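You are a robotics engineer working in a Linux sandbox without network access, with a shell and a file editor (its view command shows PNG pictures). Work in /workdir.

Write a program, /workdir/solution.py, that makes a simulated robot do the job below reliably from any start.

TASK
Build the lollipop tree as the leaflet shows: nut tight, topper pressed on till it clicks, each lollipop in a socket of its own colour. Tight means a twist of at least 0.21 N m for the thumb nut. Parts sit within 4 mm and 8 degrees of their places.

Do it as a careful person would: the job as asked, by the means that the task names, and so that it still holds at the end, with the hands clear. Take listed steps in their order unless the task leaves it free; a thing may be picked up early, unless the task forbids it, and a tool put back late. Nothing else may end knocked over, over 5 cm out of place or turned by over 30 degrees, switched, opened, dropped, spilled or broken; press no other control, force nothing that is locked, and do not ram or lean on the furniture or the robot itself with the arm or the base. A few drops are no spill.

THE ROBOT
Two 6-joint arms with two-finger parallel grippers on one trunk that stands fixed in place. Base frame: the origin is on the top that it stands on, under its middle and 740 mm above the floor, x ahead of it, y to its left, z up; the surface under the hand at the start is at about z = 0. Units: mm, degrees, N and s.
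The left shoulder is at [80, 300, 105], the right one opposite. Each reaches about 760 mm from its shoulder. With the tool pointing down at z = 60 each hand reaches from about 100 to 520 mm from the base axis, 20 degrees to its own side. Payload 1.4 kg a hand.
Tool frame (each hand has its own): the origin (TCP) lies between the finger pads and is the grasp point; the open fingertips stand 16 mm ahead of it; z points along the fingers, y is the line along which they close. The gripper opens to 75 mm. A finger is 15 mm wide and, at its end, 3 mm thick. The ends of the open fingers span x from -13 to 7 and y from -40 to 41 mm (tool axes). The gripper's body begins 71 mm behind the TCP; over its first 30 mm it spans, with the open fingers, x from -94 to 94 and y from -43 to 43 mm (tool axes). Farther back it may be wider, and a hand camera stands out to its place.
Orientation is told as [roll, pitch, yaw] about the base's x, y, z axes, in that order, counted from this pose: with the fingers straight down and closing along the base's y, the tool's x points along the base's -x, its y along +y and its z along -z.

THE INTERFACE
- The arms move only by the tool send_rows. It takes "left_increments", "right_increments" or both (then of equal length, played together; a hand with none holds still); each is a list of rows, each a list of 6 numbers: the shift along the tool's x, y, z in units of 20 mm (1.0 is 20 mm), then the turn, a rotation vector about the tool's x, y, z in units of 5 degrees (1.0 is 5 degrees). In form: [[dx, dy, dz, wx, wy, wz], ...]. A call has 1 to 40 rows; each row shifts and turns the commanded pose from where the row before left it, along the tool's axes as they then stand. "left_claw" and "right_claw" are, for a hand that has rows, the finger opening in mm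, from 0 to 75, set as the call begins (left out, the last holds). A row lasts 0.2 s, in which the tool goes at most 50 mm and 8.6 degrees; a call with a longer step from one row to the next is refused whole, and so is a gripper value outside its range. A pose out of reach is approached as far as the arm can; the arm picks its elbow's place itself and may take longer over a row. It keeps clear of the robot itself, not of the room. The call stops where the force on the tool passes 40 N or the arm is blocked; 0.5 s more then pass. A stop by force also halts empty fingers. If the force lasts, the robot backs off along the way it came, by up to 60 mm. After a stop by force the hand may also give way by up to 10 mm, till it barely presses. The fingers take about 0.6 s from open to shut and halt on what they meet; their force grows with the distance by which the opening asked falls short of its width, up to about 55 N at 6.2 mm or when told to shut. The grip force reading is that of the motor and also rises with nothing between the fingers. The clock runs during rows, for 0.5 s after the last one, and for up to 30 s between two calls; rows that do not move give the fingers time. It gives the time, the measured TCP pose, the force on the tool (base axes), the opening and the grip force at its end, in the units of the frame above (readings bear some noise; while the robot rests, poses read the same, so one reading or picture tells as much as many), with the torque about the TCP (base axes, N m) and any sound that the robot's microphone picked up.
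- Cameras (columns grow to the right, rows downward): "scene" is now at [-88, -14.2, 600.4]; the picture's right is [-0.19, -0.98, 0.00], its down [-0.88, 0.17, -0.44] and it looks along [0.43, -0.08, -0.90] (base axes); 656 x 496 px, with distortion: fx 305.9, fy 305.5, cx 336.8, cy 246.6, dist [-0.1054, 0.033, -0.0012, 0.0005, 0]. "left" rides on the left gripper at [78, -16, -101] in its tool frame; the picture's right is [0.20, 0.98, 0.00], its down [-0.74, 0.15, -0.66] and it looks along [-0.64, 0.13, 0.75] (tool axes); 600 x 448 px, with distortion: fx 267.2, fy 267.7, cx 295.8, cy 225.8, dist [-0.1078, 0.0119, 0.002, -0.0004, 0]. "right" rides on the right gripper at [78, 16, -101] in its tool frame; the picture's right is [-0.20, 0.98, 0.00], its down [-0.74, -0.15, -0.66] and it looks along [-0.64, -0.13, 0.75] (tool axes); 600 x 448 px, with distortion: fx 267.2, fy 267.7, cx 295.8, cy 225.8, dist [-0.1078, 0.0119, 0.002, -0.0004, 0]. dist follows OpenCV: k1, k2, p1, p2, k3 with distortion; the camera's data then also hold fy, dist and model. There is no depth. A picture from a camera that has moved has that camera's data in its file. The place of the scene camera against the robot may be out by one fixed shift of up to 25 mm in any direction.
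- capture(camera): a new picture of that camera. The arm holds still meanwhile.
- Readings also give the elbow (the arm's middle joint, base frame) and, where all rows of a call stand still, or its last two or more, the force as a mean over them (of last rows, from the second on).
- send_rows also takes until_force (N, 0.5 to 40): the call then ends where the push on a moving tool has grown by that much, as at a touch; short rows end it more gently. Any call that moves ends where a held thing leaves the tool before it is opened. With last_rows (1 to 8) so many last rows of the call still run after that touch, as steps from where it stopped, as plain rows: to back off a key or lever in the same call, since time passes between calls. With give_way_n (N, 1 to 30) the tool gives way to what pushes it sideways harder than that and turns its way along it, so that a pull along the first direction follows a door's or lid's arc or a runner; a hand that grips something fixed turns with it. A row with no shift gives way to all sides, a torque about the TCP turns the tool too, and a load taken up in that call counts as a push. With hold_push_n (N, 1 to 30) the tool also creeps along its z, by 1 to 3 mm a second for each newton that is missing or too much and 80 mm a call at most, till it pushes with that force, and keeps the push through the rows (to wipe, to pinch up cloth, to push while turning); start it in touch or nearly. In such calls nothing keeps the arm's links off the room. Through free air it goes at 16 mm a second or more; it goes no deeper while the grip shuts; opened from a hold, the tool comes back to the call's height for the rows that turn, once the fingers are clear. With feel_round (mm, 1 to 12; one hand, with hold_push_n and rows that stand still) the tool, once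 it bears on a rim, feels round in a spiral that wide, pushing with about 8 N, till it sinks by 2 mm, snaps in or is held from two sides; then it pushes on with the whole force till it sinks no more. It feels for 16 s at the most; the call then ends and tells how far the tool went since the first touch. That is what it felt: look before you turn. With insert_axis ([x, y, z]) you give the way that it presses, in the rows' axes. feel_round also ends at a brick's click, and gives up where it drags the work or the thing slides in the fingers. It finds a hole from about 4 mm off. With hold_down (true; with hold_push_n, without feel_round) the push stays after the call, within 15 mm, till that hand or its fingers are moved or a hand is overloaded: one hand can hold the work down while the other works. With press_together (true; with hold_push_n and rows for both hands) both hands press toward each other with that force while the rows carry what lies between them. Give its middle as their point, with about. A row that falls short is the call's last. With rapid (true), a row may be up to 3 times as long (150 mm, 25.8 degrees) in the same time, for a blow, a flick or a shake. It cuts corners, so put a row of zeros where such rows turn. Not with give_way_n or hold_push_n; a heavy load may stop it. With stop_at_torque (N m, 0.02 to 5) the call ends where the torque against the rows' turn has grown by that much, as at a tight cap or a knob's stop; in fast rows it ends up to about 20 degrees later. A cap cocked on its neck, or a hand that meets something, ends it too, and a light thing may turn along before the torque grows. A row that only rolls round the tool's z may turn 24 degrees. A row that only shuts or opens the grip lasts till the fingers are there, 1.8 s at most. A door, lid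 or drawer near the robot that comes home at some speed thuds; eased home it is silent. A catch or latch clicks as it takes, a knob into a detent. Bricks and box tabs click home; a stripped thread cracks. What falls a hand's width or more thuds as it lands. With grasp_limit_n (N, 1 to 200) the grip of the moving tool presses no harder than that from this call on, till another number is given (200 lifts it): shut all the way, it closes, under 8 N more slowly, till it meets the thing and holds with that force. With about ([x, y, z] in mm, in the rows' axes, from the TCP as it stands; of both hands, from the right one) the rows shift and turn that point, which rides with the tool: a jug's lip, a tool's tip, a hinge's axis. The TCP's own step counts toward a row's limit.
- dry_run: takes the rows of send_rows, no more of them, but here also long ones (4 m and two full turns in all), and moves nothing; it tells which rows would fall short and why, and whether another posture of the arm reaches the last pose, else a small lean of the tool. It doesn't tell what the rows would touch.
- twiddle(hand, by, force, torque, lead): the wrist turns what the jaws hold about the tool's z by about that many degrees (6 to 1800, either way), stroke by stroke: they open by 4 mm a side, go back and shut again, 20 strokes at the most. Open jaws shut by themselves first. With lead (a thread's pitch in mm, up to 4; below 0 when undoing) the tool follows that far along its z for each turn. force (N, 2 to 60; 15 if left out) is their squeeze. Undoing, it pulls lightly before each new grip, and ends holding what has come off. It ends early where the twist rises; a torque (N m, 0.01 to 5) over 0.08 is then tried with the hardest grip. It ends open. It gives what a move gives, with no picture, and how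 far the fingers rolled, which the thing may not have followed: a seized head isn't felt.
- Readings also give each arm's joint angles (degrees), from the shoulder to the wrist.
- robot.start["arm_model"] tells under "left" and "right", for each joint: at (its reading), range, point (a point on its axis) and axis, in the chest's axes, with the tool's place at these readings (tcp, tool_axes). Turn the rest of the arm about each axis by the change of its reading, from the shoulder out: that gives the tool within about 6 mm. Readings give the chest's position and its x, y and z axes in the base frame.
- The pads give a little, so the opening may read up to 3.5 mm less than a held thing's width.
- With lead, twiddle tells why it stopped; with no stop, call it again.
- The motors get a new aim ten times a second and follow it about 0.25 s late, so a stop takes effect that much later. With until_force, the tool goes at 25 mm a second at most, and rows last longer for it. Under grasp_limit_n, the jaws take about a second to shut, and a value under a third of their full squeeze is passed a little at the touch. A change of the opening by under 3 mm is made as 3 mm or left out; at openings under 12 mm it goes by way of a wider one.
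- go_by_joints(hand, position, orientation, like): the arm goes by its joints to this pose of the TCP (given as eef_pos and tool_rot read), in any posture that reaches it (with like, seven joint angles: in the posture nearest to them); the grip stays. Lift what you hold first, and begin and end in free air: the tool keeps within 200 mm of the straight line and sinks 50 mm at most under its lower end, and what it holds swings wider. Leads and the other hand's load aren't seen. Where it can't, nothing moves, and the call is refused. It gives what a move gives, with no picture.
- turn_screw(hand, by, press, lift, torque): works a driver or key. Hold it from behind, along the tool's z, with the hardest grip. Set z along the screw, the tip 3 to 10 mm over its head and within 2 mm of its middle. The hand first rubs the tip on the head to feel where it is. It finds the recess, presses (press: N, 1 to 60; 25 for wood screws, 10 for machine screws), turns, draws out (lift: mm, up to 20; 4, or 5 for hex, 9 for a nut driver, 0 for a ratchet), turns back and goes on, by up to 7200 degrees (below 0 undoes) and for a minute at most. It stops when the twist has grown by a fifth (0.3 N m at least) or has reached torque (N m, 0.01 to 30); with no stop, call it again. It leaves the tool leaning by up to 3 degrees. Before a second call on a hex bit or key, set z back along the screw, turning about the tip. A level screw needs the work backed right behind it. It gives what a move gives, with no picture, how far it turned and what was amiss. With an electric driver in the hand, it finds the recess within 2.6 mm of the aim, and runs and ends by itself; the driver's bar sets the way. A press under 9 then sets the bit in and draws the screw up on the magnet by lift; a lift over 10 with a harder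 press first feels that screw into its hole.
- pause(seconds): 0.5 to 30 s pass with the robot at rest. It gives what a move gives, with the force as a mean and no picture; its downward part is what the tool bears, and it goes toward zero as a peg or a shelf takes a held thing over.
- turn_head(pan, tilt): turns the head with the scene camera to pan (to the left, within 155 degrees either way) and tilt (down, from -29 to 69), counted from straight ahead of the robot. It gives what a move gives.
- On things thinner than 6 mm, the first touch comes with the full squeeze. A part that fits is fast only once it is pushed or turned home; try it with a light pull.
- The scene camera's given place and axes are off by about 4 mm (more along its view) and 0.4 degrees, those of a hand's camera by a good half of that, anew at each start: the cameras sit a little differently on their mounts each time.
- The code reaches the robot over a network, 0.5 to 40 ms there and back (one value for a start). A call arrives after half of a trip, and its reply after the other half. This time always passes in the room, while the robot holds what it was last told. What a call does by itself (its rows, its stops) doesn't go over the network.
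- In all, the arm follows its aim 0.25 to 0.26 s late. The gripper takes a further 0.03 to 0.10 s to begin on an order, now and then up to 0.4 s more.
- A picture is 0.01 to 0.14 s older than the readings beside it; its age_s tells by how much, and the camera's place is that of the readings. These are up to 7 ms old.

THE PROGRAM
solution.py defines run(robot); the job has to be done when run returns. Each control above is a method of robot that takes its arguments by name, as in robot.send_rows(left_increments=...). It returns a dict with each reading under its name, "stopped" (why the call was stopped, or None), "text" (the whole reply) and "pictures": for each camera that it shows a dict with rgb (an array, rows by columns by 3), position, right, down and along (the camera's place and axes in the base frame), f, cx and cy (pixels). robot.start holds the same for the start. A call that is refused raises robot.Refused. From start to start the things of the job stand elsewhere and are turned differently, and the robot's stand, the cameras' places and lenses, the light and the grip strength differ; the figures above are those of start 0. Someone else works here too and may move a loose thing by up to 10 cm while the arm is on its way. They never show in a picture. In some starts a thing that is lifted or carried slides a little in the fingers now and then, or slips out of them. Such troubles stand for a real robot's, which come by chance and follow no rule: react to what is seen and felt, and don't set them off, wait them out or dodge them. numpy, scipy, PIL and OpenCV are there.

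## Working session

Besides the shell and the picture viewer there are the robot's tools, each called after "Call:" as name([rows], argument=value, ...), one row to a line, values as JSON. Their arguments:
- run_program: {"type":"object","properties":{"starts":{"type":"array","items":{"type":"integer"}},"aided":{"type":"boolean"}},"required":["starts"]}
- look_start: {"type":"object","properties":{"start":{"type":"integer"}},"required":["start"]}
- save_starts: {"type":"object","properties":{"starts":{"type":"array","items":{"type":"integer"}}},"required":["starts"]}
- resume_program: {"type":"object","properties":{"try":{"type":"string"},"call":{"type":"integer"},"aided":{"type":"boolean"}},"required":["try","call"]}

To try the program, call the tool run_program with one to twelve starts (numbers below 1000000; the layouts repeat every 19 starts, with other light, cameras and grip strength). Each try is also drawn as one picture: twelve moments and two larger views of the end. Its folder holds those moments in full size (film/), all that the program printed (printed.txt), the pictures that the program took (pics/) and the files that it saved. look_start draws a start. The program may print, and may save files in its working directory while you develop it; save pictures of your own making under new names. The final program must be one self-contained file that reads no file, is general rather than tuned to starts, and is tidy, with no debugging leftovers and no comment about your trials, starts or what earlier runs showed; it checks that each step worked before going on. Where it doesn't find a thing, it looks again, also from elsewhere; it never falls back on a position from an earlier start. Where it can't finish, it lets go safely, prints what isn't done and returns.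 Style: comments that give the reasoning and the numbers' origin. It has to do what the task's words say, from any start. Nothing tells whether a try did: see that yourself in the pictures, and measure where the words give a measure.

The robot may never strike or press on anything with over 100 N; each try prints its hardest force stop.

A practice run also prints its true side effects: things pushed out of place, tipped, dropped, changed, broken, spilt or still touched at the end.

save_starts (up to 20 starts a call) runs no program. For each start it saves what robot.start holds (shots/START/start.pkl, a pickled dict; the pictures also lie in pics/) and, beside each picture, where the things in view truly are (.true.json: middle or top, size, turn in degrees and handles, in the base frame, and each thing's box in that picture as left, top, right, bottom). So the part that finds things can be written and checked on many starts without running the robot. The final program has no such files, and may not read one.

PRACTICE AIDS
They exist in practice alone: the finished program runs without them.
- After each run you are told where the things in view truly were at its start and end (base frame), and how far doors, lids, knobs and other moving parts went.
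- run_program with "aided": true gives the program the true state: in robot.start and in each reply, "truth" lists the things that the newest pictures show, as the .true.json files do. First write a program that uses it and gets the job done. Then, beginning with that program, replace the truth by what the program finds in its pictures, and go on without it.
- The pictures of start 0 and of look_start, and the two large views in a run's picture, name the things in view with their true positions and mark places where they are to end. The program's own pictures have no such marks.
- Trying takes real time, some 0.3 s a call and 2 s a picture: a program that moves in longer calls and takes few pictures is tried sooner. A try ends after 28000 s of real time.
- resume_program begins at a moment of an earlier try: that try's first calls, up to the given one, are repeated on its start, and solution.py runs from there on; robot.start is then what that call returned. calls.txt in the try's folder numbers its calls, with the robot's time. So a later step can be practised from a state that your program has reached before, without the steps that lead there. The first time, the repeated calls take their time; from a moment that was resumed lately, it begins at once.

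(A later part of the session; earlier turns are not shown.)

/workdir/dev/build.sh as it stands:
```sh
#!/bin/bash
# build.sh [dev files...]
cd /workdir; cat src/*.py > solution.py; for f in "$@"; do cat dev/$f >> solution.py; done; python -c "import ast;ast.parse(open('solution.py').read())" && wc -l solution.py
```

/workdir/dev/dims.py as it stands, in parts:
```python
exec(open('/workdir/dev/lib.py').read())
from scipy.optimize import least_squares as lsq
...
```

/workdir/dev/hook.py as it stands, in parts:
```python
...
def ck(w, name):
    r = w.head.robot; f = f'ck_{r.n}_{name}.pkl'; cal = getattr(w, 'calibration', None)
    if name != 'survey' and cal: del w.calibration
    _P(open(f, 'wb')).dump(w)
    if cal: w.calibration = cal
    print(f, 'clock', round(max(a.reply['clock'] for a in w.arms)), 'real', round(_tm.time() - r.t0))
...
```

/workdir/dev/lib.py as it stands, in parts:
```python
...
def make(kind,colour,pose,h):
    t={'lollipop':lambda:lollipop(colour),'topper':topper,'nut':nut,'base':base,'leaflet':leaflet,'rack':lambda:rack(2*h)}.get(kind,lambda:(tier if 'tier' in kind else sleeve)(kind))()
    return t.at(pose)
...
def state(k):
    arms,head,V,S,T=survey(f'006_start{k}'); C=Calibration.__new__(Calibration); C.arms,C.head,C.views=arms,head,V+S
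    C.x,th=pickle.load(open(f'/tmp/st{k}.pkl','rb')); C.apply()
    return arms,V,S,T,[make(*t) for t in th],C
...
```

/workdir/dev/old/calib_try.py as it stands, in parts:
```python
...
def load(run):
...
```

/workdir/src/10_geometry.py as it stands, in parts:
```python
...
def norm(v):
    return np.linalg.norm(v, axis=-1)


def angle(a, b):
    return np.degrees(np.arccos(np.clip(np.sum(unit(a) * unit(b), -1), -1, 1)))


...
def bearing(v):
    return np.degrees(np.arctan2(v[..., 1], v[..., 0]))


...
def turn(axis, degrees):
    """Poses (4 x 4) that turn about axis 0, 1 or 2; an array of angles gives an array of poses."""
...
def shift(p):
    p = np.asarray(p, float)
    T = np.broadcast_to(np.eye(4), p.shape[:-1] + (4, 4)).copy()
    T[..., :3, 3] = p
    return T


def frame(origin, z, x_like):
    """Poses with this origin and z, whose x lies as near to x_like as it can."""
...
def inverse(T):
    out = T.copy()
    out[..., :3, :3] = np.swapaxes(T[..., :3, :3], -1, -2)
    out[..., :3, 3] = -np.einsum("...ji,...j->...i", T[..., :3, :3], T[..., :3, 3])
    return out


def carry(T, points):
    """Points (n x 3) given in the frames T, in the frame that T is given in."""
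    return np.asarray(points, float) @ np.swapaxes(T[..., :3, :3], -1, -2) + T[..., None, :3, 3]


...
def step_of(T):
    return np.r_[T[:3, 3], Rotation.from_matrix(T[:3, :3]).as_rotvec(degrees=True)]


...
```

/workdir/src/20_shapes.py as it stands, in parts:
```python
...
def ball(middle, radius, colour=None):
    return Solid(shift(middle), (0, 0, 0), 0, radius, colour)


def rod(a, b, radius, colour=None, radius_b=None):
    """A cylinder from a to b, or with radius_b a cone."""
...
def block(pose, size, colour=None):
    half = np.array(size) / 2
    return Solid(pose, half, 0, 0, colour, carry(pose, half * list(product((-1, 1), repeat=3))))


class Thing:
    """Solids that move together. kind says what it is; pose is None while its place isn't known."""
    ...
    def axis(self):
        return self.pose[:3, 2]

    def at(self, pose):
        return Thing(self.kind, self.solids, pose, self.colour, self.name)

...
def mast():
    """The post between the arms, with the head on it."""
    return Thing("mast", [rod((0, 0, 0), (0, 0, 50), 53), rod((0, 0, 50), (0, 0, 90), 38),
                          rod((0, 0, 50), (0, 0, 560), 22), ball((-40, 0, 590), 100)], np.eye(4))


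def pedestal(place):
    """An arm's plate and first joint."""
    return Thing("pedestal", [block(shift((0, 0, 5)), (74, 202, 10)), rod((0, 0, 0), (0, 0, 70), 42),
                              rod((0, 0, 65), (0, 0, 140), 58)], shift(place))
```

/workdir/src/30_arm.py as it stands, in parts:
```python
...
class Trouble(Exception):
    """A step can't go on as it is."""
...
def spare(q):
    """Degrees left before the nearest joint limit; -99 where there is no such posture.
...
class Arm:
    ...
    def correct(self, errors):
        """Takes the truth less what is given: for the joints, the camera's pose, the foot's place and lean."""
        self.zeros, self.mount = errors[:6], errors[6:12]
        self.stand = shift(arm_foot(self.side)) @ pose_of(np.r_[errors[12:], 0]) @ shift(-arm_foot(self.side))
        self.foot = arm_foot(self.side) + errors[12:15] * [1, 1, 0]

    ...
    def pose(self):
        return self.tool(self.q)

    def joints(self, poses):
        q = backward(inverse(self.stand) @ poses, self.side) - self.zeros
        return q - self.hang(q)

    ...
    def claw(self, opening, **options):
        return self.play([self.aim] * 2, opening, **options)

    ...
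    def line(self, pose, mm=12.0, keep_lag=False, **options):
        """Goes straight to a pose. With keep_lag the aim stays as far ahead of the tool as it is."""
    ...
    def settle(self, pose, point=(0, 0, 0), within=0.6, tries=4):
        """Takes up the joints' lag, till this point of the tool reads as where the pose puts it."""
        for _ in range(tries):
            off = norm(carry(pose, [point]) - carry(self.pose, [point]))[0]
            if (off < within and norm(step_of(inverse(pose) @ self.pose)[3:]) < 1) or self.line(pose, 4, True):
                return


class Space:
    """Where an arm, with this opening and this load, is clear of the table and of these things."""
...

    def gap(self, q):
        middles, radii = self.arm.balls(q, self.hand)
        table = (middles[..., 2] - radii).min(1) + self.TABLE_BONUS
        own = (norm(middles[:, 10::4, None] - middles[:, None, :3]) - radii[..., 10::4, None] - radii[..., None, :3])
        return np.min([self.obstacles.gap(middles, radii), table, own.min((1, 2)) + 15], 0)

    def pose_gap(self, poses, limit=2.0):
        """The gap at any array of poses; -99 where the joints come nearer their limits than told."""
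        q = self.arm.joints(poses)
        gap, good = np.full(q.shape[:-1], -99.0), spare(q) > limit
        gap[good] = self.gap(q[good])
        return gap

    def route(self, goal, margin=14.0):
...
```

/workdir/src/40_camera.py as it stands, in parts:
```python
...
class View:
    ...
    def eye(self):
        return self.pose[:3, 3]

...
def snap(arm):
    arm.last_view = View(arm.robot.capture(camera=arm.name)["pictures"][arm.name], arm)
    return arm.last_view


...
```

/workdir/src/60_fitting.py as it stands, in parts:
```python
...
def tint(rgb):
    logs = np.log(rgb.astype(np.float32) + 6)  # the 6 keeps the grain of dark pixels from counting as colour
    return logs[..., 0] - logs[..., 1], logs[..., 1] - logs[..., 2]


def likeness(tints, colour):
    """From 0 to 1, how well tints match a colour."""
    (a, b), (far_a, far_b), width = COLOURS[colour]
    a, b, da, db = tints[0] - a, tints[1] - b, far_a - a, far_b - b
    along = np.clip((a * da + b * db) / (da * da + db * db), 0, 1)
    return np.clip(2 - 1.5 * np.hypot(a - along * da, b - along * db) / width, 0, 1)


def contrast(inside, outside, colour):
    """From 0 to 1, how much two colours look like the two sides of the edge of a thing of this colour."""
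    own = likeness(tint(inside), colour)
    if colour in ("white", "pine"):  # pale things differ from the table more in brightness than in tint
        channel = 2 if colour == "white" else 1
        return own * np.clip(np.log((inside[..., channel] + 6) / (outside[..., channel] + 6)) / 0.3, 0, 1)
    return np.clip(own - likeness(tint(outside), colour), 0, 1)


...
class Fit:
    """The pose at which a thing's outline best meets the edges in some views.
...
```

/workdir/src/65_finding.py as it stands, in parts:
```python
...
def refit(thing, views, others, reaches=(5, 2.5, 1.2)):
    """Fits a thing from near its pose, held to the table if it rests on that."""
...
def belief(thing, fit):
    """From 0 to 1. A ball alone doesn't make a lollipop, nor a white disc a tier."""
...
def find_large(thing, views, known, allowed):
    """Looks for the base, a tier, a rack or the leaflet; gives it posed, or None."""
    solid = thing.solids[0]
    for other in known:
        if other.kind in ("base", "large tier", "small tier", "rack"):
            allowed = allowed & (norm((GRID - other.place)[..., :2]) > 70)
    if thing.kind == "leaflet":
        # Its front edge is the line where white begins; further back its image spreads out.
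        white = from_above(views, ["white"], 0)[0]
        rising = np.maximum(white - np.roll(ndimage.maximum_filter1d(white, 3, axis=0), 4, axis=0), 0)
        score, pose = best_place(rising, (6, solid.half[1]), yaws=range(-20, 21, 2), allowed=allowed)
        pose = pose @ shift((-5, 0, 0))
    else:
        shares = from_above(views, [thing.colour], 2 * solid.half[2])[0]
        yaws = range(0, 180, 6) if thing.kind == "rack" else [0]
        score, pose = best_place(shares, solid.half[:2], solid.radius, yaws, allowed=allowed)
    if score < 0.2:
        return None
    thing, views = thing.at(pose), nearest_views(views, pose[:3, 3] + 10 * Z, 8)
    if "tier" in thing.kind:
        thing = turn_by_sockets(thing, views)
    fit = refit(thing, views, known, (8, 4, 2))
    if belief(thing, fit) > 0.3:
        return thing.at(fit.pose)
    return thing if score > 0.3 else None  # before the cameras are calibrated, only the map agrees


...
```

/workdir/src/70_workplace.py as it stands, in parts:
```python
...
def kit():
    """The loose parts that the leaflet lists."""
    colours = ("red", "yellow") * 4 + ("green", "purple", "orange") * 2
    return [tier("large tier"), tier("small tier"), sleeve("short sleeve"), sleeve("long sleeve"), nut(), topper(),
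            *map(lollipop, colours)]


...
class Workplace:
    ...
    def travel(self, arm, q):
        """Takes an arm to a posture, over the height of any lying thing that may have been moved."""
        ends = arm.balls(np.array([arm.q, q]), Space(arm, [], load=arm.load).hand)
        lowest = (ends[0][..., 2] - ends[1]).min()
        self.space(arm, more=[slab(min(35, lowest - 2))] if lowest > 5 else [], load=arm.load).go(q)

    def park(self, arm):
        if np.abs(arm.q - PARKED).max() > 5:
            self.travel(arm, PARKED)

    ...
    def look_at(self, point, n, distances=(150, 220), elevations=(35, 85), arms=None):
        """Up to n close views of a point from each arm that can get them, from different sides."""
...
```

View /tmp/a.png

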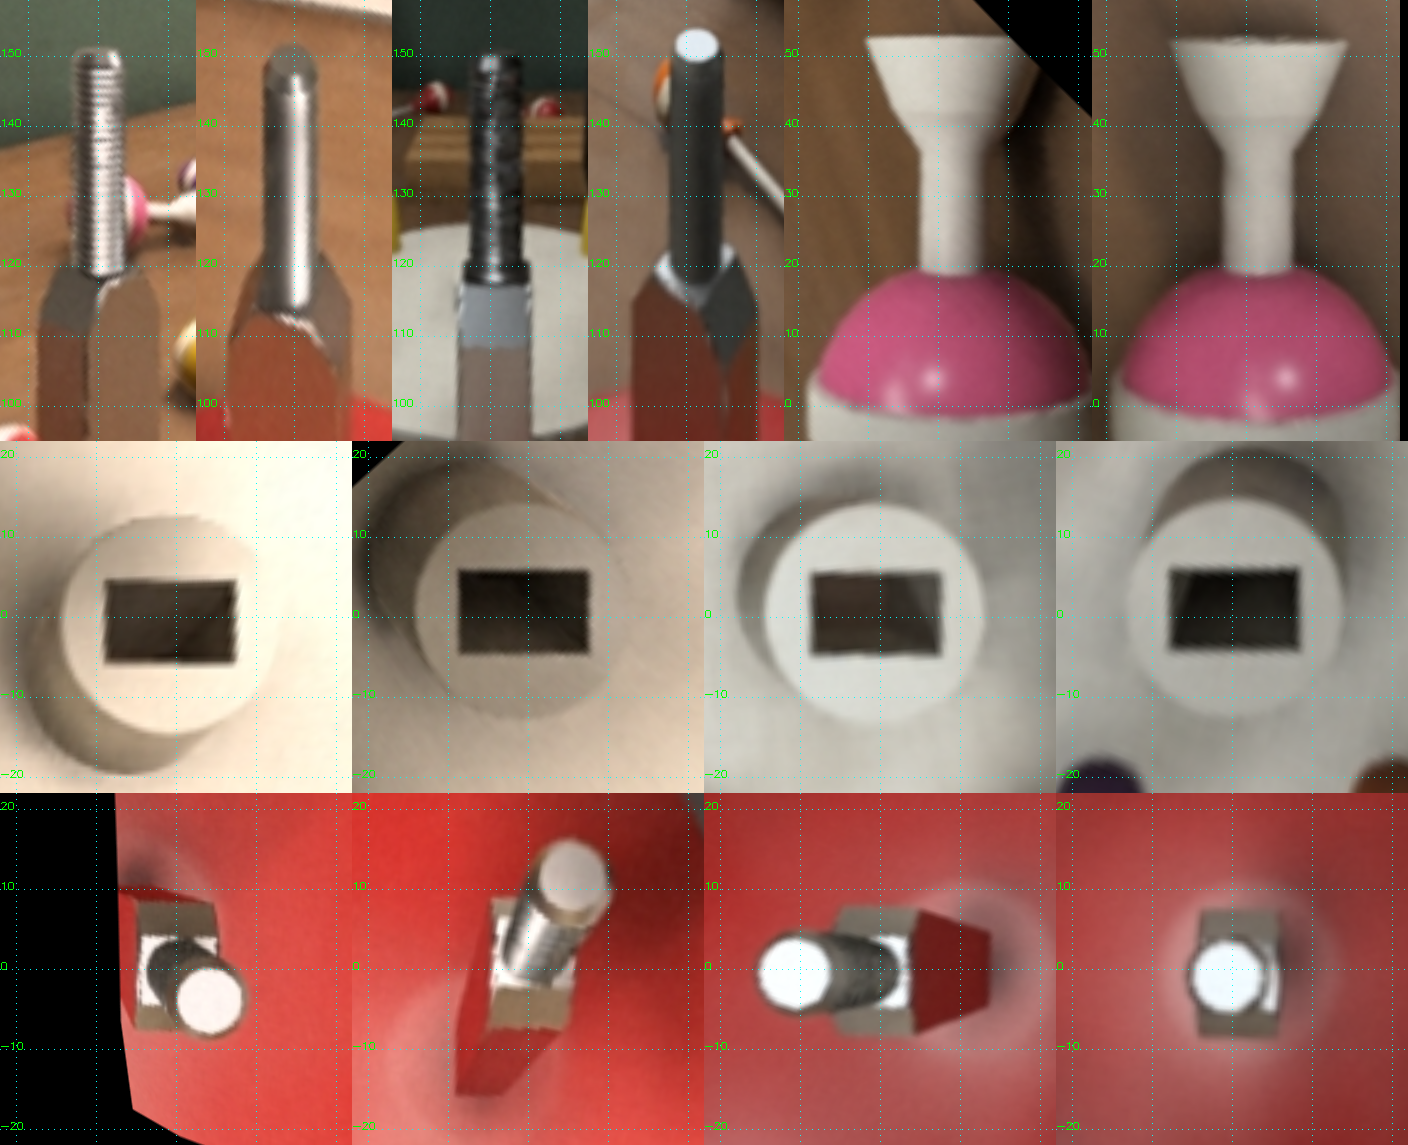

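```bash
cd /workdir; cat > src/50_parts.py <<'E'


# ----------------------------------------------------------------------------------------------
# The kit. Sizes (mm) were measured in calibrated pictures of the parts.
# ----------------------------------------------------------------------------------------------

STALKED = ("lollipop", "topper")
HEIGHTS = {"base": 22.5, "short sleeve": 22.5, "large tier": 15, "long sleeve": 45, "small tier": 15, "nut": 13}
CHAMFER, SHOULDER, STUD_TOP = 112, 119.5, 150.5  # heights on the post
SOCKET_DEPTH = 25


def lollipop(colour):
    """Head, twist of the wrapper, stick. Its origin is the head's middle; z runs down the stick."""
    solids = [ball((0, 0, 0), 12.6, colour), rod(12 * Z, 22.3 * Z, 2.5, colour, 5.3), rod(22.3 * Z, 77.2 * Z, 1.9, "white")]
    return Thing("lollipop", solids, colour=colour, name=colour + " lollipop")


def topper():
    """Ball, stem and foot, with axes like a lollipop's."""
    solids = [ball((0, 0, 0), 19.5, "pink"), rod(19 * Z, 36 * Z, 4.8, "white"), rod(36 * Z, 41 * Z, 4.8, "white", 8),
              rod(41 * Z, 52.3 * Z, 8, "white", 12.6)]
    return Thing("topper", solids, colour="pink")


def sleeve(kind):
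    return Thing(kind, [rod(0 * Z, HEIGHTS[kind] * Z, 14, "red")], colour="red")


def nut():
    return Thing("nut", [rod(0 * Z, HEIGHTS["nut"] * Z, 15.9, "brass")], colour="brass")


def tier(kind):
    """Hub, disc and sockets, which lean out by 16 degrees. The hole's long side lies along x."""
    radius, colours = (82, ("red", "yellow") * 4) if kind == "large tier" else (52, ("green", "purple", "orange") * 2)
    solids = [rod(3.5 * Z, HEIGHTS[kind] * Z, 13.5), rod(0 * Z, 3.5 * Z, radius, "white")]
    for k, colour in enumerate(colours):
        place = turn(2, 360 * k / len(colours)) @ shift((radius - 12, 0, 3.5)) @ turn(1, 16)
        solids.append(rod(*carry(place, [0 * Z, SOCKET_DEPTH * Z]), 5.9, colour))
    return Thing(kind, solids, colour="white")


def base():
    """Disc, its rise, the post (which mirrors the disc, so has no outline), its chamfer and the stud."""
    chamfer = block(shift(Z * (CHAMFER + SHOULDER) / 2), (16, 10, SHOULDER - CHAMFER), "steel")
    chamfer.corners[chamfer.corners[:, 2] > CHAMFER + 1, 0] *= 9 / 16
    solids = [rod(0 * Z, 11 * Z, 74.6, "red"), rod(11 * Z, HEIGHTS["base"] * Z, 70, None, 14),
              block(shift(Z * CHAMFER / 2), (16, 10, CHAMFER)), chamfer, rod(SHOULDER * Z, STUD_TOP * Z, 3.9)]
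    return Thing("base", solids, colour="red")


def rack(length):
    return Thing("rack", [block(shift(12.5 * Z), (length, 90, 25), "pine")], colour="pine", name=f"{length} mm rack")


def leaflet():
    """The sheet, from its lower edge, and the wedge behind it."""
    solids = [block(turn(1, 22.4) @ shift((2, 0, 146)), (4, 420, 292), "white"), block(shift((90, 0, 60)), (80, 420, 120))]
    return Thing("leaflet", solids, colour="white")


def length_of(thing):
    """From the ball's middle to the other end."""
    return thing.solids[-1].pose[2, 3] + thing.solids[-1].half[2]


def middle_of(thing):
    """The middle of the solid by which it is taken."""
    return (thing.pose @ thing.solids[0].pose)[:3, 3]


def width_of(thing):
    return 2 * thing.solids[0].extent[0]
E
python - <<'E'
def sub(f,a,b):
    s=open(f).read(); assert a in s,(f,a); open(f,'w').write(s.replace(a,b,1))
sub('src/65_finding.py','''    solid = thing.solids[0]
    for other in known:''','''    solid = next(solid for solid in thing.solids if solid.colour)
    for other in known:''')
sub('src/60_fitting.py','''    own = likeness(tint(inside), colour)
''','''    if colour == "steel":  # it has any look but that of the red base behind it
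        return contrast(outside, inside, "red")
    own = likeness(tint(inside), colour)
''')
sub('dev/lib.py',"'rack':lambda:rack(2*h)","'rack':lambda:rack(192 if h>85 else 144)")
sub('src/30_arm.py','''    def pose_gap(self, poses, limit=2.0):
        """The gap at any array of poses; -99 where the joints come nearer their limits than told."""
        q = self.arm.joints(poses)
        gap, good = np.full(q.shape[:-1], -99.0), spare(q) > limit
        gap[good] = self.gap(q[good])
        return gap
''','''    def way_gap(self, ways, wanted=True):
        """The least gap along each way (any array of lists of poses); -99 where the arm can't follow it.

        Near a joint's limit, less of the gap is counted: there the tool can't be steered freely.
        """
        q = self.arm.joints(ways)
        left = spare(q).min(-1)
        gap, good = np.full(left.shape, -99.0), (left > 1.5) & wanted
        for step in np.moveaxis(q, -2, 0):
            gap[good] = np.minimum(np.where(gap[good] > -99, gap[good], 3 * left[good]), self.gap(step[good]))
            good = good & (gap > -3)
        return gap
''')
sub('src/30_arm.py','''    def gap(self, q):
        middles''','''    def gap(self, q):
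        if not len(q):
            return np.zeros(0)
        middles''')
E
cat > /tmp/f.py <<'E'
exec(open('/workdir/dev/lib.py').read())
arms,V,S,T,th,C=state(0)
for a in arms: a.correct(np.zeros(17))
TURNS=turn(2,np.arange(0,360,10.))
def hold(a,h,pad): return shift(pad)@turn(1,a)@shift(-h*Z)
def room(by): return [mast(),*(pedestal(a.foot) for a in arms),leaflet().at(shift((320+213,by,0))),Thing('w',[block(shift((0,by+1115,0)),(4000,1000,4000))],np.eye(4))]
def fmt(g): return ' '.join('   .' if x<-50 else f'{x:4.0f}' for x in g)
for by in (20,125,235):
    B=base().at(shift((322,by,0))@turn(2,90)); tree=[B]; z=22.5; print('base y',by)
    for kind in ('short sleeve','large tier','long sleeve','small tier'):
        t=(tier if 'tier' in kind else sleeve)(kind); h=11 if 'tier' in kind else HEIGHTS[kind]-7; pad=(-1,0,10 if 'tier' in kind else 8)
        for a in arms[:1 if by>100 else 2]:
            sp=Space(a,room(by)+tree,width_of(t)+8); out=[]
            for tilt in (-40,-30,-20,-10,0,10,20,30,40):
                G=inverse(hold(180-tilt,h,pad)); best=999; n=0
                for drop in (70,55,40,25,12,0):
                    zs=np.linspace(z+drop,156,6); g=sp.way_gap((shift(B.place+zs[:,None]*Z)[None]@TURNS[:,None]@G))
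                    if (g>3).any(): best=drop; n=(g>3).sum()
                out.append(f'{tilt}:{best}({n})' if n else f'{tilt}:-')
            print('  ',kind,a.name,' '.join(out))
        tree.append(t.at(shift(B.place+z*Z)@turn(2,90))); z+=HEIGHTS[kind]
E
python /tmp/f.py
```

```text
base y 20
   short sleeve left -40:25(15) -30:40(14) -20:40(13) -10:40(3) 0:- 10:40(2) 20:0(5) 30:0(6) 40:0(6)
   short sleeve right -40:25(15) -30:40(13) -20:40(11) -10:- 0:- 10:- 20:0(3) 30:0(5) 40:0(5)
   large tier left -40:0(15) -30:12(15) -20:25(14) -10:25(6) 0:- 10:0(3) 20:0(5) 30:0(6) 40:0(6)
   large tier right -40:0(15) -30:12(13) -20:25(11) -10:- 0:- 10:- 20:0(4) 30:0(5) 40:0(5)
   long sleeve left -40:0(14) -30:0(13) -20:0(10) -10:- 0:- 10:- 20:0(3) 30:0(4) 40:0(4)
   long sleeve right -40:0(13) -30:0(12) -20:0(7) -10:- 0:- 10:- 20:0(2) 30:0(3) 40:0(5)
   small tier left -40:0(15) -30:0(15) -20:0(14) -10:0(6) 0:- 10:0(3) 20:0(5) 30:0(6) 40:0(6)
   small tier right -40:0(15) -30:0(13) -20:0(11) -10:- 0:- 10:- 20:0(4) 30:0(5) 40:0(5)
base y 125
   short sleeve left -40:25(16) -30:40(16) -20:40(16) -10:40(14) 0:- 10:40(6) 20:0(6) 30:0(7) 40:0(8)
   large tier left -40:0(16) -30:12(16) -20:25(16) -10:25(15) 0:- 10:0(6) 20:0(6) 30:0(7) 40:0(8)
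   long sleeve left -40:0(14) -30:0(14) -20:0(13) -10:0(6) 0:- 10:0(1) 20:0(4) 30:0(5) 40:0(6)
   small tier left -40:0(16) -30:0(16) -20:0(16) -10:0(15) 0:- 10:0(6) 20:0(6) 30:0(7) 40:0(8)
base y 235
   short sleeve left -40:25(15) -30:40(16) -20:40(16) -10:40(16) 0:- 10:40(6) 20:0(7) 30:0(8) 40:0(8)
   large tier left -40:0(15) -30:12(16) -20:25(16) -10:25(16) 0:- 10:0(5) 20:0(7) 30:0(8) 40:0(8)
   long sleeve left -40:0(14) -30:0(14) -20:0(13) -10:0(8) 0:- 10:- 20:0(4) 30:0(6) 40:0(6)
   small tier left -40:0(15) -30:0(16) -20:0(16) -10:0(16) 0:- 10:0(6) 20:0(7) 30:0(8) 40:0(8)
```

```bash
cd /workdir; python - <<'E'
s=open('/tmp/f.py').read()
s=s[:s.index("        for a in arms[:1 if by>100")]+'''        tree.append(t.at(shift(B.place+z*Z)@turn(2,90))); z+=HEIGHTS[kind]
    def best(ways,op,sp=None):
        o=[]
        for a in arms:
            g=Space(a,room(by)+tree,op).way_gap(ways); o.append(int((g>3).sum()))
        return f'{o[0]}/{o[1]}'
    print('  nut',[(tilt,best(shift(B.place+np.array([120,138,156])[:,None]*Z)[None]@TURNS[:,None]@inverse(hold(180-tilt,8,(-1,0,10))),42)) for tilt in (-30,-20,-10,0,10,20)])
    tree.append(nut().at(shift(B.place+z*Z)))
    print('  top',[(p,best(shift(B.place+np.array([186,200,212])[:,None]*Z)[None]@TURNS[:,None]@turn(0,180)@inverse(hold(p,0,(-2,0,4))),50)) for p in (-70,-60,-50,-40,40,50,60,70,80)])
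    tree.append(topper().at(shift(B.place+186*Z)@turn(0,180)))
    for T in (tree[2],tree[4]):
        goals=[T.pose@s.pose@shift(Z*(77.2-12.5))@turn(0,180) for s in T.solids[2:]]
        goals.sort(key=lambda g:-g[0,3])
        for g in goals:
            print('  ',T.kind[:5],int(bearing(g[:3,3]-B.place)),' '.join(f'{p}:'+best((g@shift(-np.array([0,15,33])[:,None]*Z))[None]@TURNS[:,None]@inverse(hold(p,0,(-2.5,0,6))),35) for p in (-60,-45,0,25,45,52,60,70,80)))
            tree.append(lollipop('red').at(g))
'''
open('/tmp/f2.py','w').write(s)
E
python /tmp/f2.py
```

```text
base y 20
  nut [(-30, '15/14'), (-20, '14/12'), (-10, '8/0'), (0, '0/0'), (10, '3/1'), (20, '5/4')]
  top [(-70, '3/4'), (-60, '4/4'), (-50, '4/4'), (-40, '4/3'), (40, '13/13'), (50, '14/13'), (60, '14/14'), (70, '14/14'), (80, '11/11')]
   large 0 -60:1/1 -45:1/1 0:0/0 25:0/0 45:7/7 52:8/8 60:7/7 70:7/7 80:3/3
   large 44 -60:2/0 -45:2/0 0:0/0 25:12/0 45:13/3 52:12/6 60:10/4 70:9/5 80:8/3
   large -45 -60:0/1 -45:0/2 0:0/0 25:0/12 45:6/13 52:7/13 60:3/11 70:2/9 80:3/8
   large 90 -60:4/1 -45:5/1 0:25/0 25:20/0 45:18/6 52:16/7 60:16/6 70:12/6 80:6/4
   large -90 -60:1/4 -45:1/6 0:0/24 25:0/20 45:7/18 52:8/17 60:6/16 70:7/12 80:4/9
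   large 135 -60:6/1 -45:7/2 0:25/0 25:21/10 45:17/13 52:16/13 60:15/10 70:6/9 80:1/6
   large -135 -60:1/4 -45:2/7 0:0/24 25:12/22 45:13/18 52:11/16 60:9/16 70:8/12 80:6/2
   large 180 -60:0/0 -45:2/1 0:24/25 25:21/19 45:17/17 52:16/16 60:13/11 70:11/11 80:3/5
   small -30 -60:1/1 -45:0/1 0:0/0 25:0/0 45:6/11 52:10/13 60:11/13 70:9/11 80:3/5
   small 30 -60:1/0 -45:1/0 0:0/0 25:1/0 45:12/4 52:12/8 60:12/11 70:12/9 80:5/3
   small 90 -60:4/0 -45:6/0 0:0/0 25:16/0 45:16/6 52:15/10 60:14/11 70:12/10 80:10/4
   small -90 -60:1/5 -45:1/5 0:0/3 25:0/17 45:9/15 52:11/15 60:10/15 70:8/13 80:3/10
   small 149 -60:2/1 -45:4/1 0:24/0 25:18/9 45:16/13 52:16/13 60:14/12 70:12/10 80:9/8
   small -150 -60:1/2 -45:2/3 0:0/23 25:11/19 45:13/17 52:13/15 60:12/15 70:10/12 80:5/10
base y 125
  nut [(-30, '16/9'), (-20, '16/0'), (-10, '16/0'), (0, '0/0'), (10, '6/0'), (20, '6/0')]
  top [(-70, '4/2'), (-60, '5/3'), (-50, '5/2'), (-40, '5/1'), (40, '14/9'), (50, '14/11'), (60, '14/13'), (70, '13/13'), (80, '10/13')]
   large 0 -60:2/0 -45:2/0 0:0/0 25:3/0 45:8/3 52:8/7 60:7/7 70:7/8 80:2/4
   large 44 -60:2/0 -45:2/0 0:0/0 25:10/0 45:12/0 52:12/0 60:9/0 70:7/2 80:6/1
   large -45 -60:1/1 -45:1/1 0:0/0 25:0/10 45:9/14 52:9/14 60:4/12 70:3/11 80:4/10
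   large 90 -60:3/0 -45:4/0 0:25/0 25:16/0 45:15/0 52:15/0 60:13/3 70:11/4 80:3/3
   large -90 -60:2/3 -45:2/6 0:0/24 25:8/21 45:9/18 52:9/17 60:7/16 70:7/14 80:4/11
   large 135 -60:7/0 -45:11/1 0:26/0 25:20/0 45:14/10 52:10/11 60:7/9 70:1/9 80:0/6
   large -135 -60:2/2 -45:3/4 0:0/24 25:15/22 45:14/18 52:12/18 60:10/16 70:8/14 80:7/11
   large 180 -60:1/0 -45:6/0 0:26/0 25:21/15 45:17/16 52:15/15 60:13/11 70:6/10 80:0/4
   small -30 -60:1/0 -45:0/1 0:0/0 25:0/0 45:9/9 52:10/11 60:12/12 70:9/11 80:3/6
   small 30 -60:1/0 -45:3/0 0:0/0 25:3/0 45:11/0 52:12/0 60:13/5 70:11/7 80:4/3
   small 90 -60:4/0 -45:4/0 0:0/0 25:14/0 45:14/0 52:14/0 60:13/5 70:11/7 80:8/3
   small -90 -60:1/4 -45:1/6 0:0/0 25:0/15 45:11/15 52:12/15 60:10/15 70:8/14 80:3/11
   small 150 -60:4/1 -45:6/0 0:25/0 25:18/0 45:14/10 52:14/11 60:10/11 70:5/10 80:3/8
   small -150 -60:1/2 -45:3/2 0:0/0 25:13/16 45:14/16 52:13/16 60:13/16 70:10/13 80:5/10
base y 235
  nut [(-30, '16/0'), (-20, '16/0'), (-10, '18/0'), (0, '0/0'), (10, '8/0'), (20, '8/0')]
  top [(-70, '4/0'), (-60, '4/0'), (-50, '5/0'), (-40, '5/0'), (40, '13/0'), (50, '13/3'), (60, '12/8'), (70, '12/10'), (80, '9/12')]
   large 0 -60:1/0 -45:1/0 0:0/0 25:4/0 45:9/0 52:9/0 60:6/1 70:6/6 80:2/5
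   large 44 -60:2/0 -45:2/0 0:0/0 25:9/0 45:11/0 52:11/0 60:7/0 70:7/0 80:4/0
   large -45 -60:2/1 -45:2/0 0:0/0 25:6/0 45:9/10 52:11/12 60:6/12 70:5/12 80:4/11
   large 90 -60:2/0 -45:4/0 0:0/0 25:13/0 45:12/0 52:12/0 60:11/0 70:9/0 80:5/0
   large -90 -60:2/4 -45:2/5 0:0/3 25:11/16 45:11/16 52:11/16 60:9/16 70:8/13 80:5/12
   large 134 -60:4/0 -45:7/0 0:25/0 25:19/0 45:8/0 52:6/0 60:3/5 70:1/7 80:0/5
   large -135 -60:2/1 -45:4/3 0:24/7 25:17/17 45:15/17 52:12/17 60:10/16 70:5/14 80:2/10
   large 180 -60:1/0 -45:3/0 0:26/0 25:15/0 45:4/11 52:1/13 60:0/11 70:0/10 80:0/4
   small -30 -60:2/0 -45:1/0 0:0/0 25:0/0 45:10/0 52:11/5 60:11/8 70:9/11 80:3/7
   small 29 -60:2/0 -45:1/0 0:0/0 25:0/0 45:10/0 52:11/0 60:12/0 70:11/0 80:2/1
   small 90 -60:2/0 -45:2/0 0:0/0 25:11/0 45:13/0 52:13/0 60:12/0 70:8/0 80:5/0
   small -90 -60:1/3 -45:2/4 0:0/0 25:7/5 45:11/13 52:12/13 60:11/14 70:9/14 80:4/12
   small 149 -60:3/0 -45:4/0 0:18/0 25:15/0 45:8/0 52:5/0 60:4/7 70:0/9 80:0/8
   small -150 -60:1/1 -45:4/1 0:0/0 25:14/0 45:12/12 52:12/13 60:9/14 70:5/13 80:1/11
```

```bash
cd /workdir; cat > src/75_planning.py <<'E'


# ----------------------------------------------------------------------------------------------
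# Choosing how to hold a thing
# ----------------------------------------------------------------------------------------------

TURNS = turn(2, np.arange(0, 360, 10.0))
FLIP = turn(0, 180)
LEAST_GAP = 1.5


def hold(thing, slant):
    """A thing's pose in the tool frame, with its axis slanting by this angle from the fingers to the camera."""
    if thing.kind in STALKED:  # a lollipop's head lies 13 mm over the table, and the tips stay 3.5 mm over it
        return shift((-2.5, 0, 6 if thing.kind == "lollipop" else 3)) @ turn(1, slant)
    # The tips reach 13 mm down a sleeve, and to 2.5 mm over the table or the tier's disc.
    floor = max(HEIGHTS[thing.kind] - 13, 6 if "tier" in thing.kind else 2.5)
    tilt = np.radians(180 - slant)
    return shift((-1, 0, 10)) @ turn(1, slant) @ shift(-(floor + 5.5 * np.cos(tilt) + 4 * abs(np.sin(tilt))) * Z)


def holds(thing):
    """The holds in which a thing can be fitted, and what each costs (as mm of gap).

    A stick has to point to the camera's side, to be seen, and the nearer it lies to the fingers'
    line, the less of its tip's place is lost when the ball turns in the pads.
    """
    if thing.kind in STALKED:
        slants = np.array([48, 53, 58, 64, 71])
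        return np.array([hold(thing, slant) for slant in slants]), np.abs(slants - 54) / 6
    tilts = np.array([-30, -20, -12, 12, 20, 26, 32])
    return np.array([hold(thing, 180 - tilt) for tilt in tilts]), np.abs(tilts) / 12


def upright(thing):
    """The thing's pose with no turn about its own axis where that doesn't matter."""
    return frame(thing.place, thing.axis, [0.01, 0, -1]) if thing.kind in STALKED else thing.pose


def way_out(thing):
    """The direction in which a thing is lifted: along its stick if it stands in a rack."""
    return -thing.axis if thing.kind == "lollipop" and thing.axis[2] < -0.85 else Z


def approaches(grasps, out):
    """For any array of grasp poses, the poses by which the hand comes to each and leaves it."""
    return shift(np.array([0, 18, 40, 62])[:, None] * out) @ grasps[..., None, :, :]


def without_disc(thing):
    """What the open fingers have to be clear of on the thing that they take."""
    return Thing("part", thing.solids[:1] + thing.solids[2:], thing.pose) if "tier" in thing.kind else thing


class Goal:
    """Where a thing belongs: its seated pose, the way out of its seat, and how far out it begins.

    A part on the post may be let go a little early, to slide the rest, where the post's top would
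    meet the hand.
    """

    def __init__(self, thing, seat, out, start, slides=(0,)):
        self.thing, self.seat, self.out, self.start, self.slides = thing, seat, out, start, slides

    def at(self, height):
        return shift(np.asarray(height, float)[..., None] * self.out) @ self.seat

    def rate(self, space, held, turns=TURNS):
        """For each hold and each turn about the thing's axis, a score (-99 if it won't do) and the slide."""
        scores, slides = np.full((len(held), len(turns)), -99.0), np.zeros((len(held), len(turns)))
        for slide in self.slides:
            heights = np.linspace(slide, self.start, 2 + int((self.start - slide) / 22))
            gaps = space.way_gap(self.at(heights) @ (turns @ inverse(held)[:, None])[:, :, None], scores < 0)
            score = np.where(gaps > LEAST_GAP, np.minimum(gaps, 12) + (40 - slide) / 5, -99)
            slides[score > scores], scores = slide, np.maximum(score, scores)
        return scores, slides
E
cat > src/80_handling.py <<'E'


# ----------------------------------------------------------------------------------------------
# Taking things and putting them down
# ----------------------------------------------------------------------------------------------

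class Handling(Workplace):
    """The workplace, with the means to move what lies loose on it."""

    def free_space(self, arm, without=(), more=(), opening=None):
        """An arm's room once the other one is out of its way."""
        things = [thing for thing in self.room + self.things + self.tree if thing not in without]
        return Space(arm, things + list(more), opening)

    def grasp_gaps(self, arm, thing, grasps, wanted=True, play=14, was=None):
        """How clear the hand is at these grasps, with this much play between its fingers and the thing."""
        space = self.free_space(arm, [thing, was], [without_disc(thing)], width_of(thing) + play)
        return space.way_gap(approaches(grasps, way_out(thing)), wanted)

    def fitting_scores(self, goal):
        """For each arm, how well the goal is reached in each hold and turn of the grasp."""
        held, costs = holds(goal.thing)
        rated = []
        for arm in self.arms:
            scores = goal.rate(self.free_space(arm, opening=width_of(goal.thing) + 10), held)[0]
            if "tier" in goal.thing.kind:  # its hole fits the post in two ways; the others fit in any
                scores = np.maximum(scores, np.roll(scores, len(TURNS) // 2, 1))
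            else:
                scores = scores.max(1, keepdims=True) + np.zeros(len(TURNS))
            rated.append(scores - costs[:, None])
        return rated

    def best_grasp(self, thing, rated, was=None):
        """Score, arm and pose of the best grasp from which the thing can be fitted; or None."""
        grasps, plans = upright(thing) @ TURNS @ inverse(holds(thing)[0])[:, None], []
        for arm, fitting in zip(self.arms, rated):
            gaps = self.grasp_gaps(arm, thing, grasps, fitting > -50, was=was)
            scores = np.where(gaps > LEAST_GAP, 2 * np.minimum(gaps, 6) + fitting, -99)
            if thing.kind in STALKED and way_out(thing) is Z:  # level pads take a lying ball by its band
                scores -= 20 * np.abs(grasps[..., 2, 1])
            best = np.unravel_index(scores.argmax(), scores.shape)
            plans += [(scores[best], arm, grasps[best])] if scores[best] > -50 else []
        return max(plans, key=lambda plan: plan[0], default=None)

    def reach(self, arm, pose):
        for other in self.arms:
            if other is not arm:
                self.park(other)
        self.travel(arm, arm.joints(pose))

    def pick(self, arm, thing, grasp):
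        """Takes a thing and lifts it; tells whether it is in the hand."""
        out, relative = way_out(thing), inverse(upright(thing)) @ grasp
        play = max((26, 20, 14, 9), key=lambda play: min(play / 2, self.free_space(arm, [thing], [Thing(
            "rest", thing.solids[2:] or [ball(-99 * Z, 1)], thing.pose)], width_of(thing) + play).way_gap(
            approaches(grasp[None], out))[0] + 3))
        if abs(arm.opening - width_of(thing) - play) > 3:
            arm.claw(width_of(thing) + play)
        self.reach(arm, shift(62 * out) @ grasp)
        fit = refit(thing, [snap(arm)], [t for t in self.things + self.tree if t is not thing], (6, 3, 1.2))
        log("seen", thing.name, belief(thing, fit), fit.pose[:3, 3] - thing.place)
        if belief(thing, fit) < 0.45:
            return False
        thing.pose = fit.pose
        grasp = upright(thing) @ relative if thing.kind in STALKED else shift(thing.place - (grasp @ inverse(relative))[:3, 3]) @ grasp
        if arm.line(shift(7 * out) @ grasp):
            raise Trouble("the hand met something")
        arm.settle(grasp, inverse(relative)[:3, 3])
        arm.claw(0)
        log("shut", arm.opening, arm.reply[arm.name + "_grip_force"], step_of(inverse(grasp) @ arm.pose), arm.force)
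        arm.load = thing.at(inverse(arm.pose) @ thing.pose)
        self.things.remove(thing)
        arm.line(shift(62 * out) @ grasp, 8)
        return self.measure_load(arm)

    def measure_load(self, arm):
        view = snap(arm)
        held = arm.load.at(view.tool @ arm.load.pose)
        fit = Fit(held, [view], (3, 1.5, 3, 2, 5, 3), (4, 2, 1), (), view.tool)
        log("held", belief(held, fit), step_of(inverse(arm.load.pose) @ inverse(view.tool) @ fit.pose), fit.doubt, arm.opening)
        arm.load.pose = inverse(view.tool) @ fit.pose
        return belief(held, fit) > 0.3

    def measure_post(self):
        """Finds the base anew in close views, and the turn of its post from straight above."""
        thing = self.tree[0]
        views = self.look_at(thing.place + CHAMFER * Z, 2, (120, 160), (82, 90))
        if not views:
            raise Trouble("no arm can look down the post")
        yaws, scores = np.arange(0, 180, 3.0), 0
        spots = np.array([(a * x, b * y, CHAMFER + 1) for x, y in ((6.5, 0), (6.5, 3), (0, 7), (3, 7)) for a in (-1, 1) for b in (-1, 1)])
        for view in views:
            red = likeness(tint(view.colours(carry(shift(thing.place) @ turn(2, yaws), spots))), "red")
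            scores = scores + red[:, 8:].sum(1) - red[:, :8].sum(1)
        thing.pose = shift(thing.place) @ turn(2, yaws[ndimage.gaussian_filter1d(scores, 3, mode="wrap").argmax()])
        log("post", thing.place, bearing(thing.pose[:3, 0]))
        top = Thing("chamfer", thing.solids[3:], thing.pose)
        yaws, places = [], []
        for view in views:
            fit = Fit(top, [view], (2, 2, 0.1, 0.1, 0.1, 10), (2.5, 1.2, 0.8))
            log("  ", fit.pose[:3, 3], bearing(fit.pose[:3, 0]), fit.quality, fit.doubt)
            yaws.append(bearing((inverse(thing.pose) @ fit.pose)[:3, 0]))
            places.append(fit.pose[:3, 3])
        thing.pose = shift(np.median(places, 0) * [1, 1, 0]) @ turn(2, bearing(thing.pose[:3, 0]) + np.median(yaws))
        return views
E
cat >> dev/hook.py <<'E'
def log(*a): print(*[round(float(x), 2) if isinstance(x, (float, np.floating)) else x for x in a])
def tru(robot, name, near):
    c = [t for t in robot.truth if t['name'] == name]
    t = min(c, key=lambda t: norm(np.array(t['centre']) - near)) if c else None
    return t and (np.array(t['centre']), t.get('yaw'), t.get('tilt'))
E
cat > dev/e2.py <<'E'
def experiment(robot, w):
    w.__class__ = Handling
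    w.tree = [base().at(w.tree[0].pose)]
    w.things = [tier(t.kind).at(t.pose) if 'tier' in t.kind else topper().at(t.pose) if t.kind == 'topper' else t for t in w.things]
    w.post = w.measure_post(); b = w.tree[0]; z = HEIGHTS['base']
    for kind in ('short sleeve', 'large tier', 'long sleeve', 'small tier'):
        t = next(t for t in w.things if t.kind == kind)
        goal = Goal(t, b.pose @ shift(z * Z), Z, STUD_TOP + 6 - z, (0, 12, 25, 40))
        plan = w.best_grasp(t, w.fitting_scores(goal)); log(kind, plan and (plan[0].round(), plan[1].name, angle(plan[2][:3, 2], -Z).round(), plan[1].joints(plan[2])))
        _, arm, grasp = plan
        if not w.pick(arm, t, grasp): return
        turns = TURNS[::18] if 'tier' in kind else TURNS
        sc, sl = goal.rate(w.free_space(arm, opening=width_of(t) + 10), arm.load.pose[None], turns); k = sc[0].argmax(); log('place', sc[0, k], sl[0, k])
        G = turns[k] @ inverse(arm.load.pose); pt = arm.load.place
        w.reach(arm, goal.at(goal.start + 3) @ G); arm.settle(goal.at(goal.start) @ G, pt); snap(arm); log('truth', tru(robot, kind, b.place), b.place)
        ck(w, 'hover')
        for h in [138, 126, 119, 113, 105, 90, 70, 50, 35, 22.5]:
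            h = max(h - z, sl[0, k]); st = arm.line(goal.at(h) @ G, 4, True, until_force=20); e = step_of(inverse(goal.at(h) @ turns[k]) @ arm.pose @ arm.load.pose)
            log(h + z, st, e, arm.force)
            if e[2] > 4: return
            if h == sl[0, k]: break
        arm.claw(width_of(t) + 12); t.pose = goal.seat @ turns[k]; w.tree.append(t); arm.load = None
        arm.line(goal.at(goal.start) @ G); snap(arm); log('truth', tru(robot, kind, b.place)); z += HEIGHTS[kind]; ck(w, kind[:5])
E
echo 007_start1/ck_60_survey.pkl > dev/resume.txt; dev/build.sh hook.py e2.py; tail -3 runs/007_start1/calls.txt | cut -c1-150; sed -n '60,61p' runs/007_start1/calls.txt | cut -c1-150
```

```text
1704 solution.py
97 234.5 s capture
98 237.2 s send_rows
99 237.2 s capture
60 104.9 s send_rows
61 138.0 s send_rows
```

Call:
resume_program(try="007_start1", call=60, aided=true)

```text
start 1: the program ran to its end; ended at 294 s after 118 calls; force stops 0; side effects: none; picture: runs/008_start1/film.png
truly, at the start (base frame, mm): short sleeve middle [444.0, -15.0, 11.0], turned 132.0 degrees; long sleeve middle [458.0, 39.0, 23.0], turned 174.0 degrees; large tier middle [302.0, 40.0, 15.0], turned -90.0 degrees; small tier middle [279.0, -363.0, 15.0], turned -2.0 degrees; red lollipop middle [222.0, 326.0, 9.0], turned 124.0 degrees; yellow lollipop middle [107.0, -451.0, 9.0], turned 173.0 degrees; red lollipop middle [450.0, -247.0, 9.0], turned -73.0 degrees; yellow lollipop middle [150.0, 66.0, 9.0], turned 105.0 degrees; red lollipop middle [451.0, -640.0, 9.0], turned -72.0 degrees; yellow lollipop middle [394.0, -340.0, 9.0], turned 62.0 degrees; red lollipop middle [319.0, 321.0, 9.0], turned 34.0 degrees; yellow lollipop middle [135.0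, 175.0, 9.0], turned -46.0 degrees; green lollipop middle [296.0, -662.0, 9.0], turned -81.0 degrees; purple lollipop middle [453.0, 279.0, 9.0], turned 6.0 degrees; orange lollipop middle [144.0, -558.0, 9.0], turned 52.0 degrees; green lollipop middle [475.0, 141.0, 9.0], turned -67.0 degrees
truly, at the end (base frame, mm): short sleeve middle [313.0, -175.0, 33.0], turned 118.0 degrees; long sleeve middle [313.0, -175.0, 83.0], turned 155.0 degrees; large tier middle [312.0, -175.0, 59.0], turned -91.0 degrees; small tier middle [312.0, -175.0, 120.0], turned -91.0 degrees; red lollipop middle [222.0, 326.0, 9.0], turned 124.0 degrees; yellow lollipop middle [107.0, -451.0, 9.0], turned 173.0 degrees; red lollipop middle [450.0, -247.0, 9.0], turned -73.0 degrees; yellow lollipop middle [150.0, 66.0, 9.0], turned 105.0 degrees; red lollipop middle [451.0, -640.0, 9.0], turned -72.0 degrees; yellow lollipop middle [394.0, -340.0, 9.0], turned 62.0 degrees; red lollipop middle [319.0, 321.0, 9.0], turned 34.0 degrees; yellow lollipop middle [135.0, 175.0, 9.0], turned -46.0 degrees; green lollipop middle [296.0, -662.0, 9.0], turned -81.0 degrees; purple lollipop middle [453.0, 279.0, 9.0], turned 6.0 degrees; green lollipop middle [475.0, 141.0, 9.0], turned -67.0 degrees; purple lollipop middle [523.0, -528.0, 9.0], turned 89.0 degrees
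0.2 0.3 0.1] 27.2
place 15.41 0.0
truth (array([ 313., -176.,  170.]), -91.0, 0) [ 304.8 -180.9    0. ]
ck_116_hover.pkl clock 197 real 96
138.0 None [ 0.2  0.   0.4 -0.  -0.2 -0.1] [ 0.   0.4 -0.2]
126.0 None [-0.1 -0.   1.8  0.2  0.  -0.1] [ 0.5  0.7 -0.5]
119.0 None [-0.2 -0.3 -0.6  0.   0.2  0.1] [ 0.5  0.7 -0.6]
113.0 None [ 0.3 -0.4  0.6 -0.   0.1  0.1] [ 0.4  0.6 -0.4]
105.0 None [ 0.7 -0.4  0.3 -0.1  0.1  0.2] [ 0.   0.5 -0.2]
90.0 None [ 1.  -0.5 -1.4 -0.2  0.  -0.4] [ 0.6 -0.3 -1.5]
70.0 None [ 0.6 -0.5  0.3 -0.4 -0.1 -0.3] [ 0.  -0.1 -1.2]
50.0 None [ 0.1 -0.8 -1.  -0.2 -0.3 -0.1] [-0.8 -1.7 -1. ]
45.0 None [ 0.3 -0.5 -0.2  0.  -0.1  0.4] [-1.1  0.5  0.5]
truth (array([ 312., -175.,   59.]), -91.0, 0)
ck_128_large.pkl clock 214 real 130
long sleeve (np.float64(30.0), 'right', np.float64(20.0), array([ 29.4,  47.5,  60.1,  64.5, -19.8, 115.9]))
seen long sleeve 0.72 [ 0.7 -0.1  0. ]
shut 26.9 50.7 [-0.9 -0.1  2.4  0.3  0.   0.1] [-1.1 -0.5 -0.2]
held 0.63 [ 0.9 -0.8 -1.3 -0.5  0.1  0. ] [0.7 0.4 1.7 1.  1.2 2.6] 26.9
place 19.72 0.0
truth (array([ 312., -175.,  180.]), 155.0, 1) [ 304.8 -180.9    0. ]
ck_144_hover.pkl clock 240 real 172
138.0 None [ 0.4 -0.2 -0.1 -0.2  0.2 -0.3] [0.6 0.3 1. ]
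126.0 None [-0.3  0.5  0.3  0.3 -0.1  0.2] [ 1.  -0.6  0.6]
119.0 None [-0.7  0.7 -0.   0.1  0.1  0.2] [-0.1  0.   0. ]
113.0 None [-0.4  0.3 -0.5  0.1  0.2 -0.1] [-0.1  0.4  0. ]
105.0 None [-0.3  0.4  1.   0.1  0.2 -0.2] [0.4 0.3 0.6]
90.0 None [-0.   0.3 -0.2  0.2 -0.1 -0.2] [ 0.4 -0.7  0.5]
70.0 None [ 0.1 -0.4  1.6 -0.  -0.3  0. ] [-0.1  0.1  0.2]
60.0 None [-0.2 -0.4 -1.  -0.3  0.2  0.2] [ 0.4 -0.3  0.5]
truth (array([ 313., -175.,   83.]), 155.0, 0)
ck_155_long .pkl clock 254 real 200
small tier (np.float64(27.0), 'right', np.float64(12.0), array([-36.5,  -3.9, 135.3,  50.2, -12.5,  88.1]))
seen small tier 0.7 [ 0.4 -0.4 -0.1]
shut 26.9 51.2 [-0.1  0.3 -0.1 -0.   0.  -0. ] [-0.2 -0.7 -0.3]
held 0.55 [ 1.1 -0.2  0.7  0.8 -0.7  0.3] [0.2 0.1 0.3 0.3 0.4 0.2] 26.9
place 15.05 0.0
truth (array([ 313., -175.,  171.]), -91.0, 1) [ 304.8 -180.9    0. ]
ck_170_hover.pkl clock 284 real 255
138.0 None [ 0.9  0.6  0.7 -0.2 -0.3 -0.4] [0.3 0.5 0.1]
126.0 None [ 1.2  0.1 -0.7  0.1 -0.3 -0.3] [-0.7 -0.1 -0.8]
119.0 None [-0.2  0.7  1.  -0.   0.1  0.2] [-0.4  0.  -0.2]
113.0 None [ 0.7 -0.4  0.5 -0.1 -0.1  0.2] [-0.9  0.8  1.1]
105.0 None [ 1.4 -0.7  0.9  0.2 -0.1 -0.4] [2.  1.4 0. ]
truth (array([ 312., -175.,  120.]), -91.0, 0)
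ck_178_small.pkl clock 294 real 274
```

```bash
cd /workdir; head -22 runs/008_start1/printed.txt | cut -c1-170; python - <<'E'
import cv2
im=cv2.imread('/workdir/runs/008_start1/film.png'); print(im.shape); cv2.imwrite('/tmp/a.png',im)
E
```

```text
post [ 304.2 -180.9    0. ] 87.0
   [ 304.2 -180.4    0. ] 88.5 0.83 [0.2 0.2 0.1 0.1 0.1 1. ]
   [ 305.9 -180.1    0. ] 88.47 0.81 [0.2 0.2 0.1 0.1 0.1 1.1]
   [ 305.4 -181.8    0. ] 86.34 0.94 [0.2 0.2 0.1 0.1 0.1 1.2]
   [ 303.7 -181.4    0. ] 87.44 0.87 [0.2 0.2 0.1 0.1 0.1 1.5]
short sleeve (np.float64(27.0), 'right', np.float64(26.0), array([  49.4,   40.3,   80.3,   53.4,   24.1, -102. ]))
seen short sleeve 0.8 [-0.7 -0.1  0. ]
shut 27.8 51.0 [-1.   1.3  2.1 -0.3  0.4 -0.5] [ 0.3 -0.3  0.7]
held 0.91 [ 0.3 -1.8  1.3 -0.6  0.3  0.1] [0.4 0.3 0.6 1.4 0.7 2.3] 27.8
place 14.68 0.0
truth (array([ 313., -176.,  168.]), 118.0, 1) [ 304.8 -180.9    0. ]
ck_86_hover.pkl clock 149 real 45
138.0 None [-0.1 -0.1  1.6  0.1  0.1 -0.1] [0.  0.1 0.6]
126.0 None [-0.3 -0.6 -0.3  0.1  0.1  0. ] [-0.4 -0.4 -0.1]
119.0 None [-0.3 -0.1 -0.2 -0.2  0.  -0.1] [0.9 0.4 0.7]
113.0 None [ 0.1  0.9  0.1 -0.  -0.  -0.1] [-0.6  0.5  0.3]
105.0 None [-0.1  0.  -0.1 -0.   0.1 -0.1] [-1.   0.8  0.7]
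90.0 None [ 0.1 -0.8 -0.8  0.1 -0.2  0.1] [-0.6  1.4  0.4]
70.0 None [ 0.7 -0.1  0.9 -0.  -0.1 -0. ] [-0.5 -0.6  1.1]
50.0 None [ 0.5 -0.5  0.3  0.1 -0.1  0. ] [ 0.1 -0.5  0.1]
35.0 None [ 0.3 -0.1  0.2  0.1 -0.   0.1] [ 0.5  0.6 -0.3]
22.5 None [ 0.6 -0.3 -0.1 -0.5  0.1  0.1] [-0.5 -0.1 -0.3]
(1000, 1280, 3)
```

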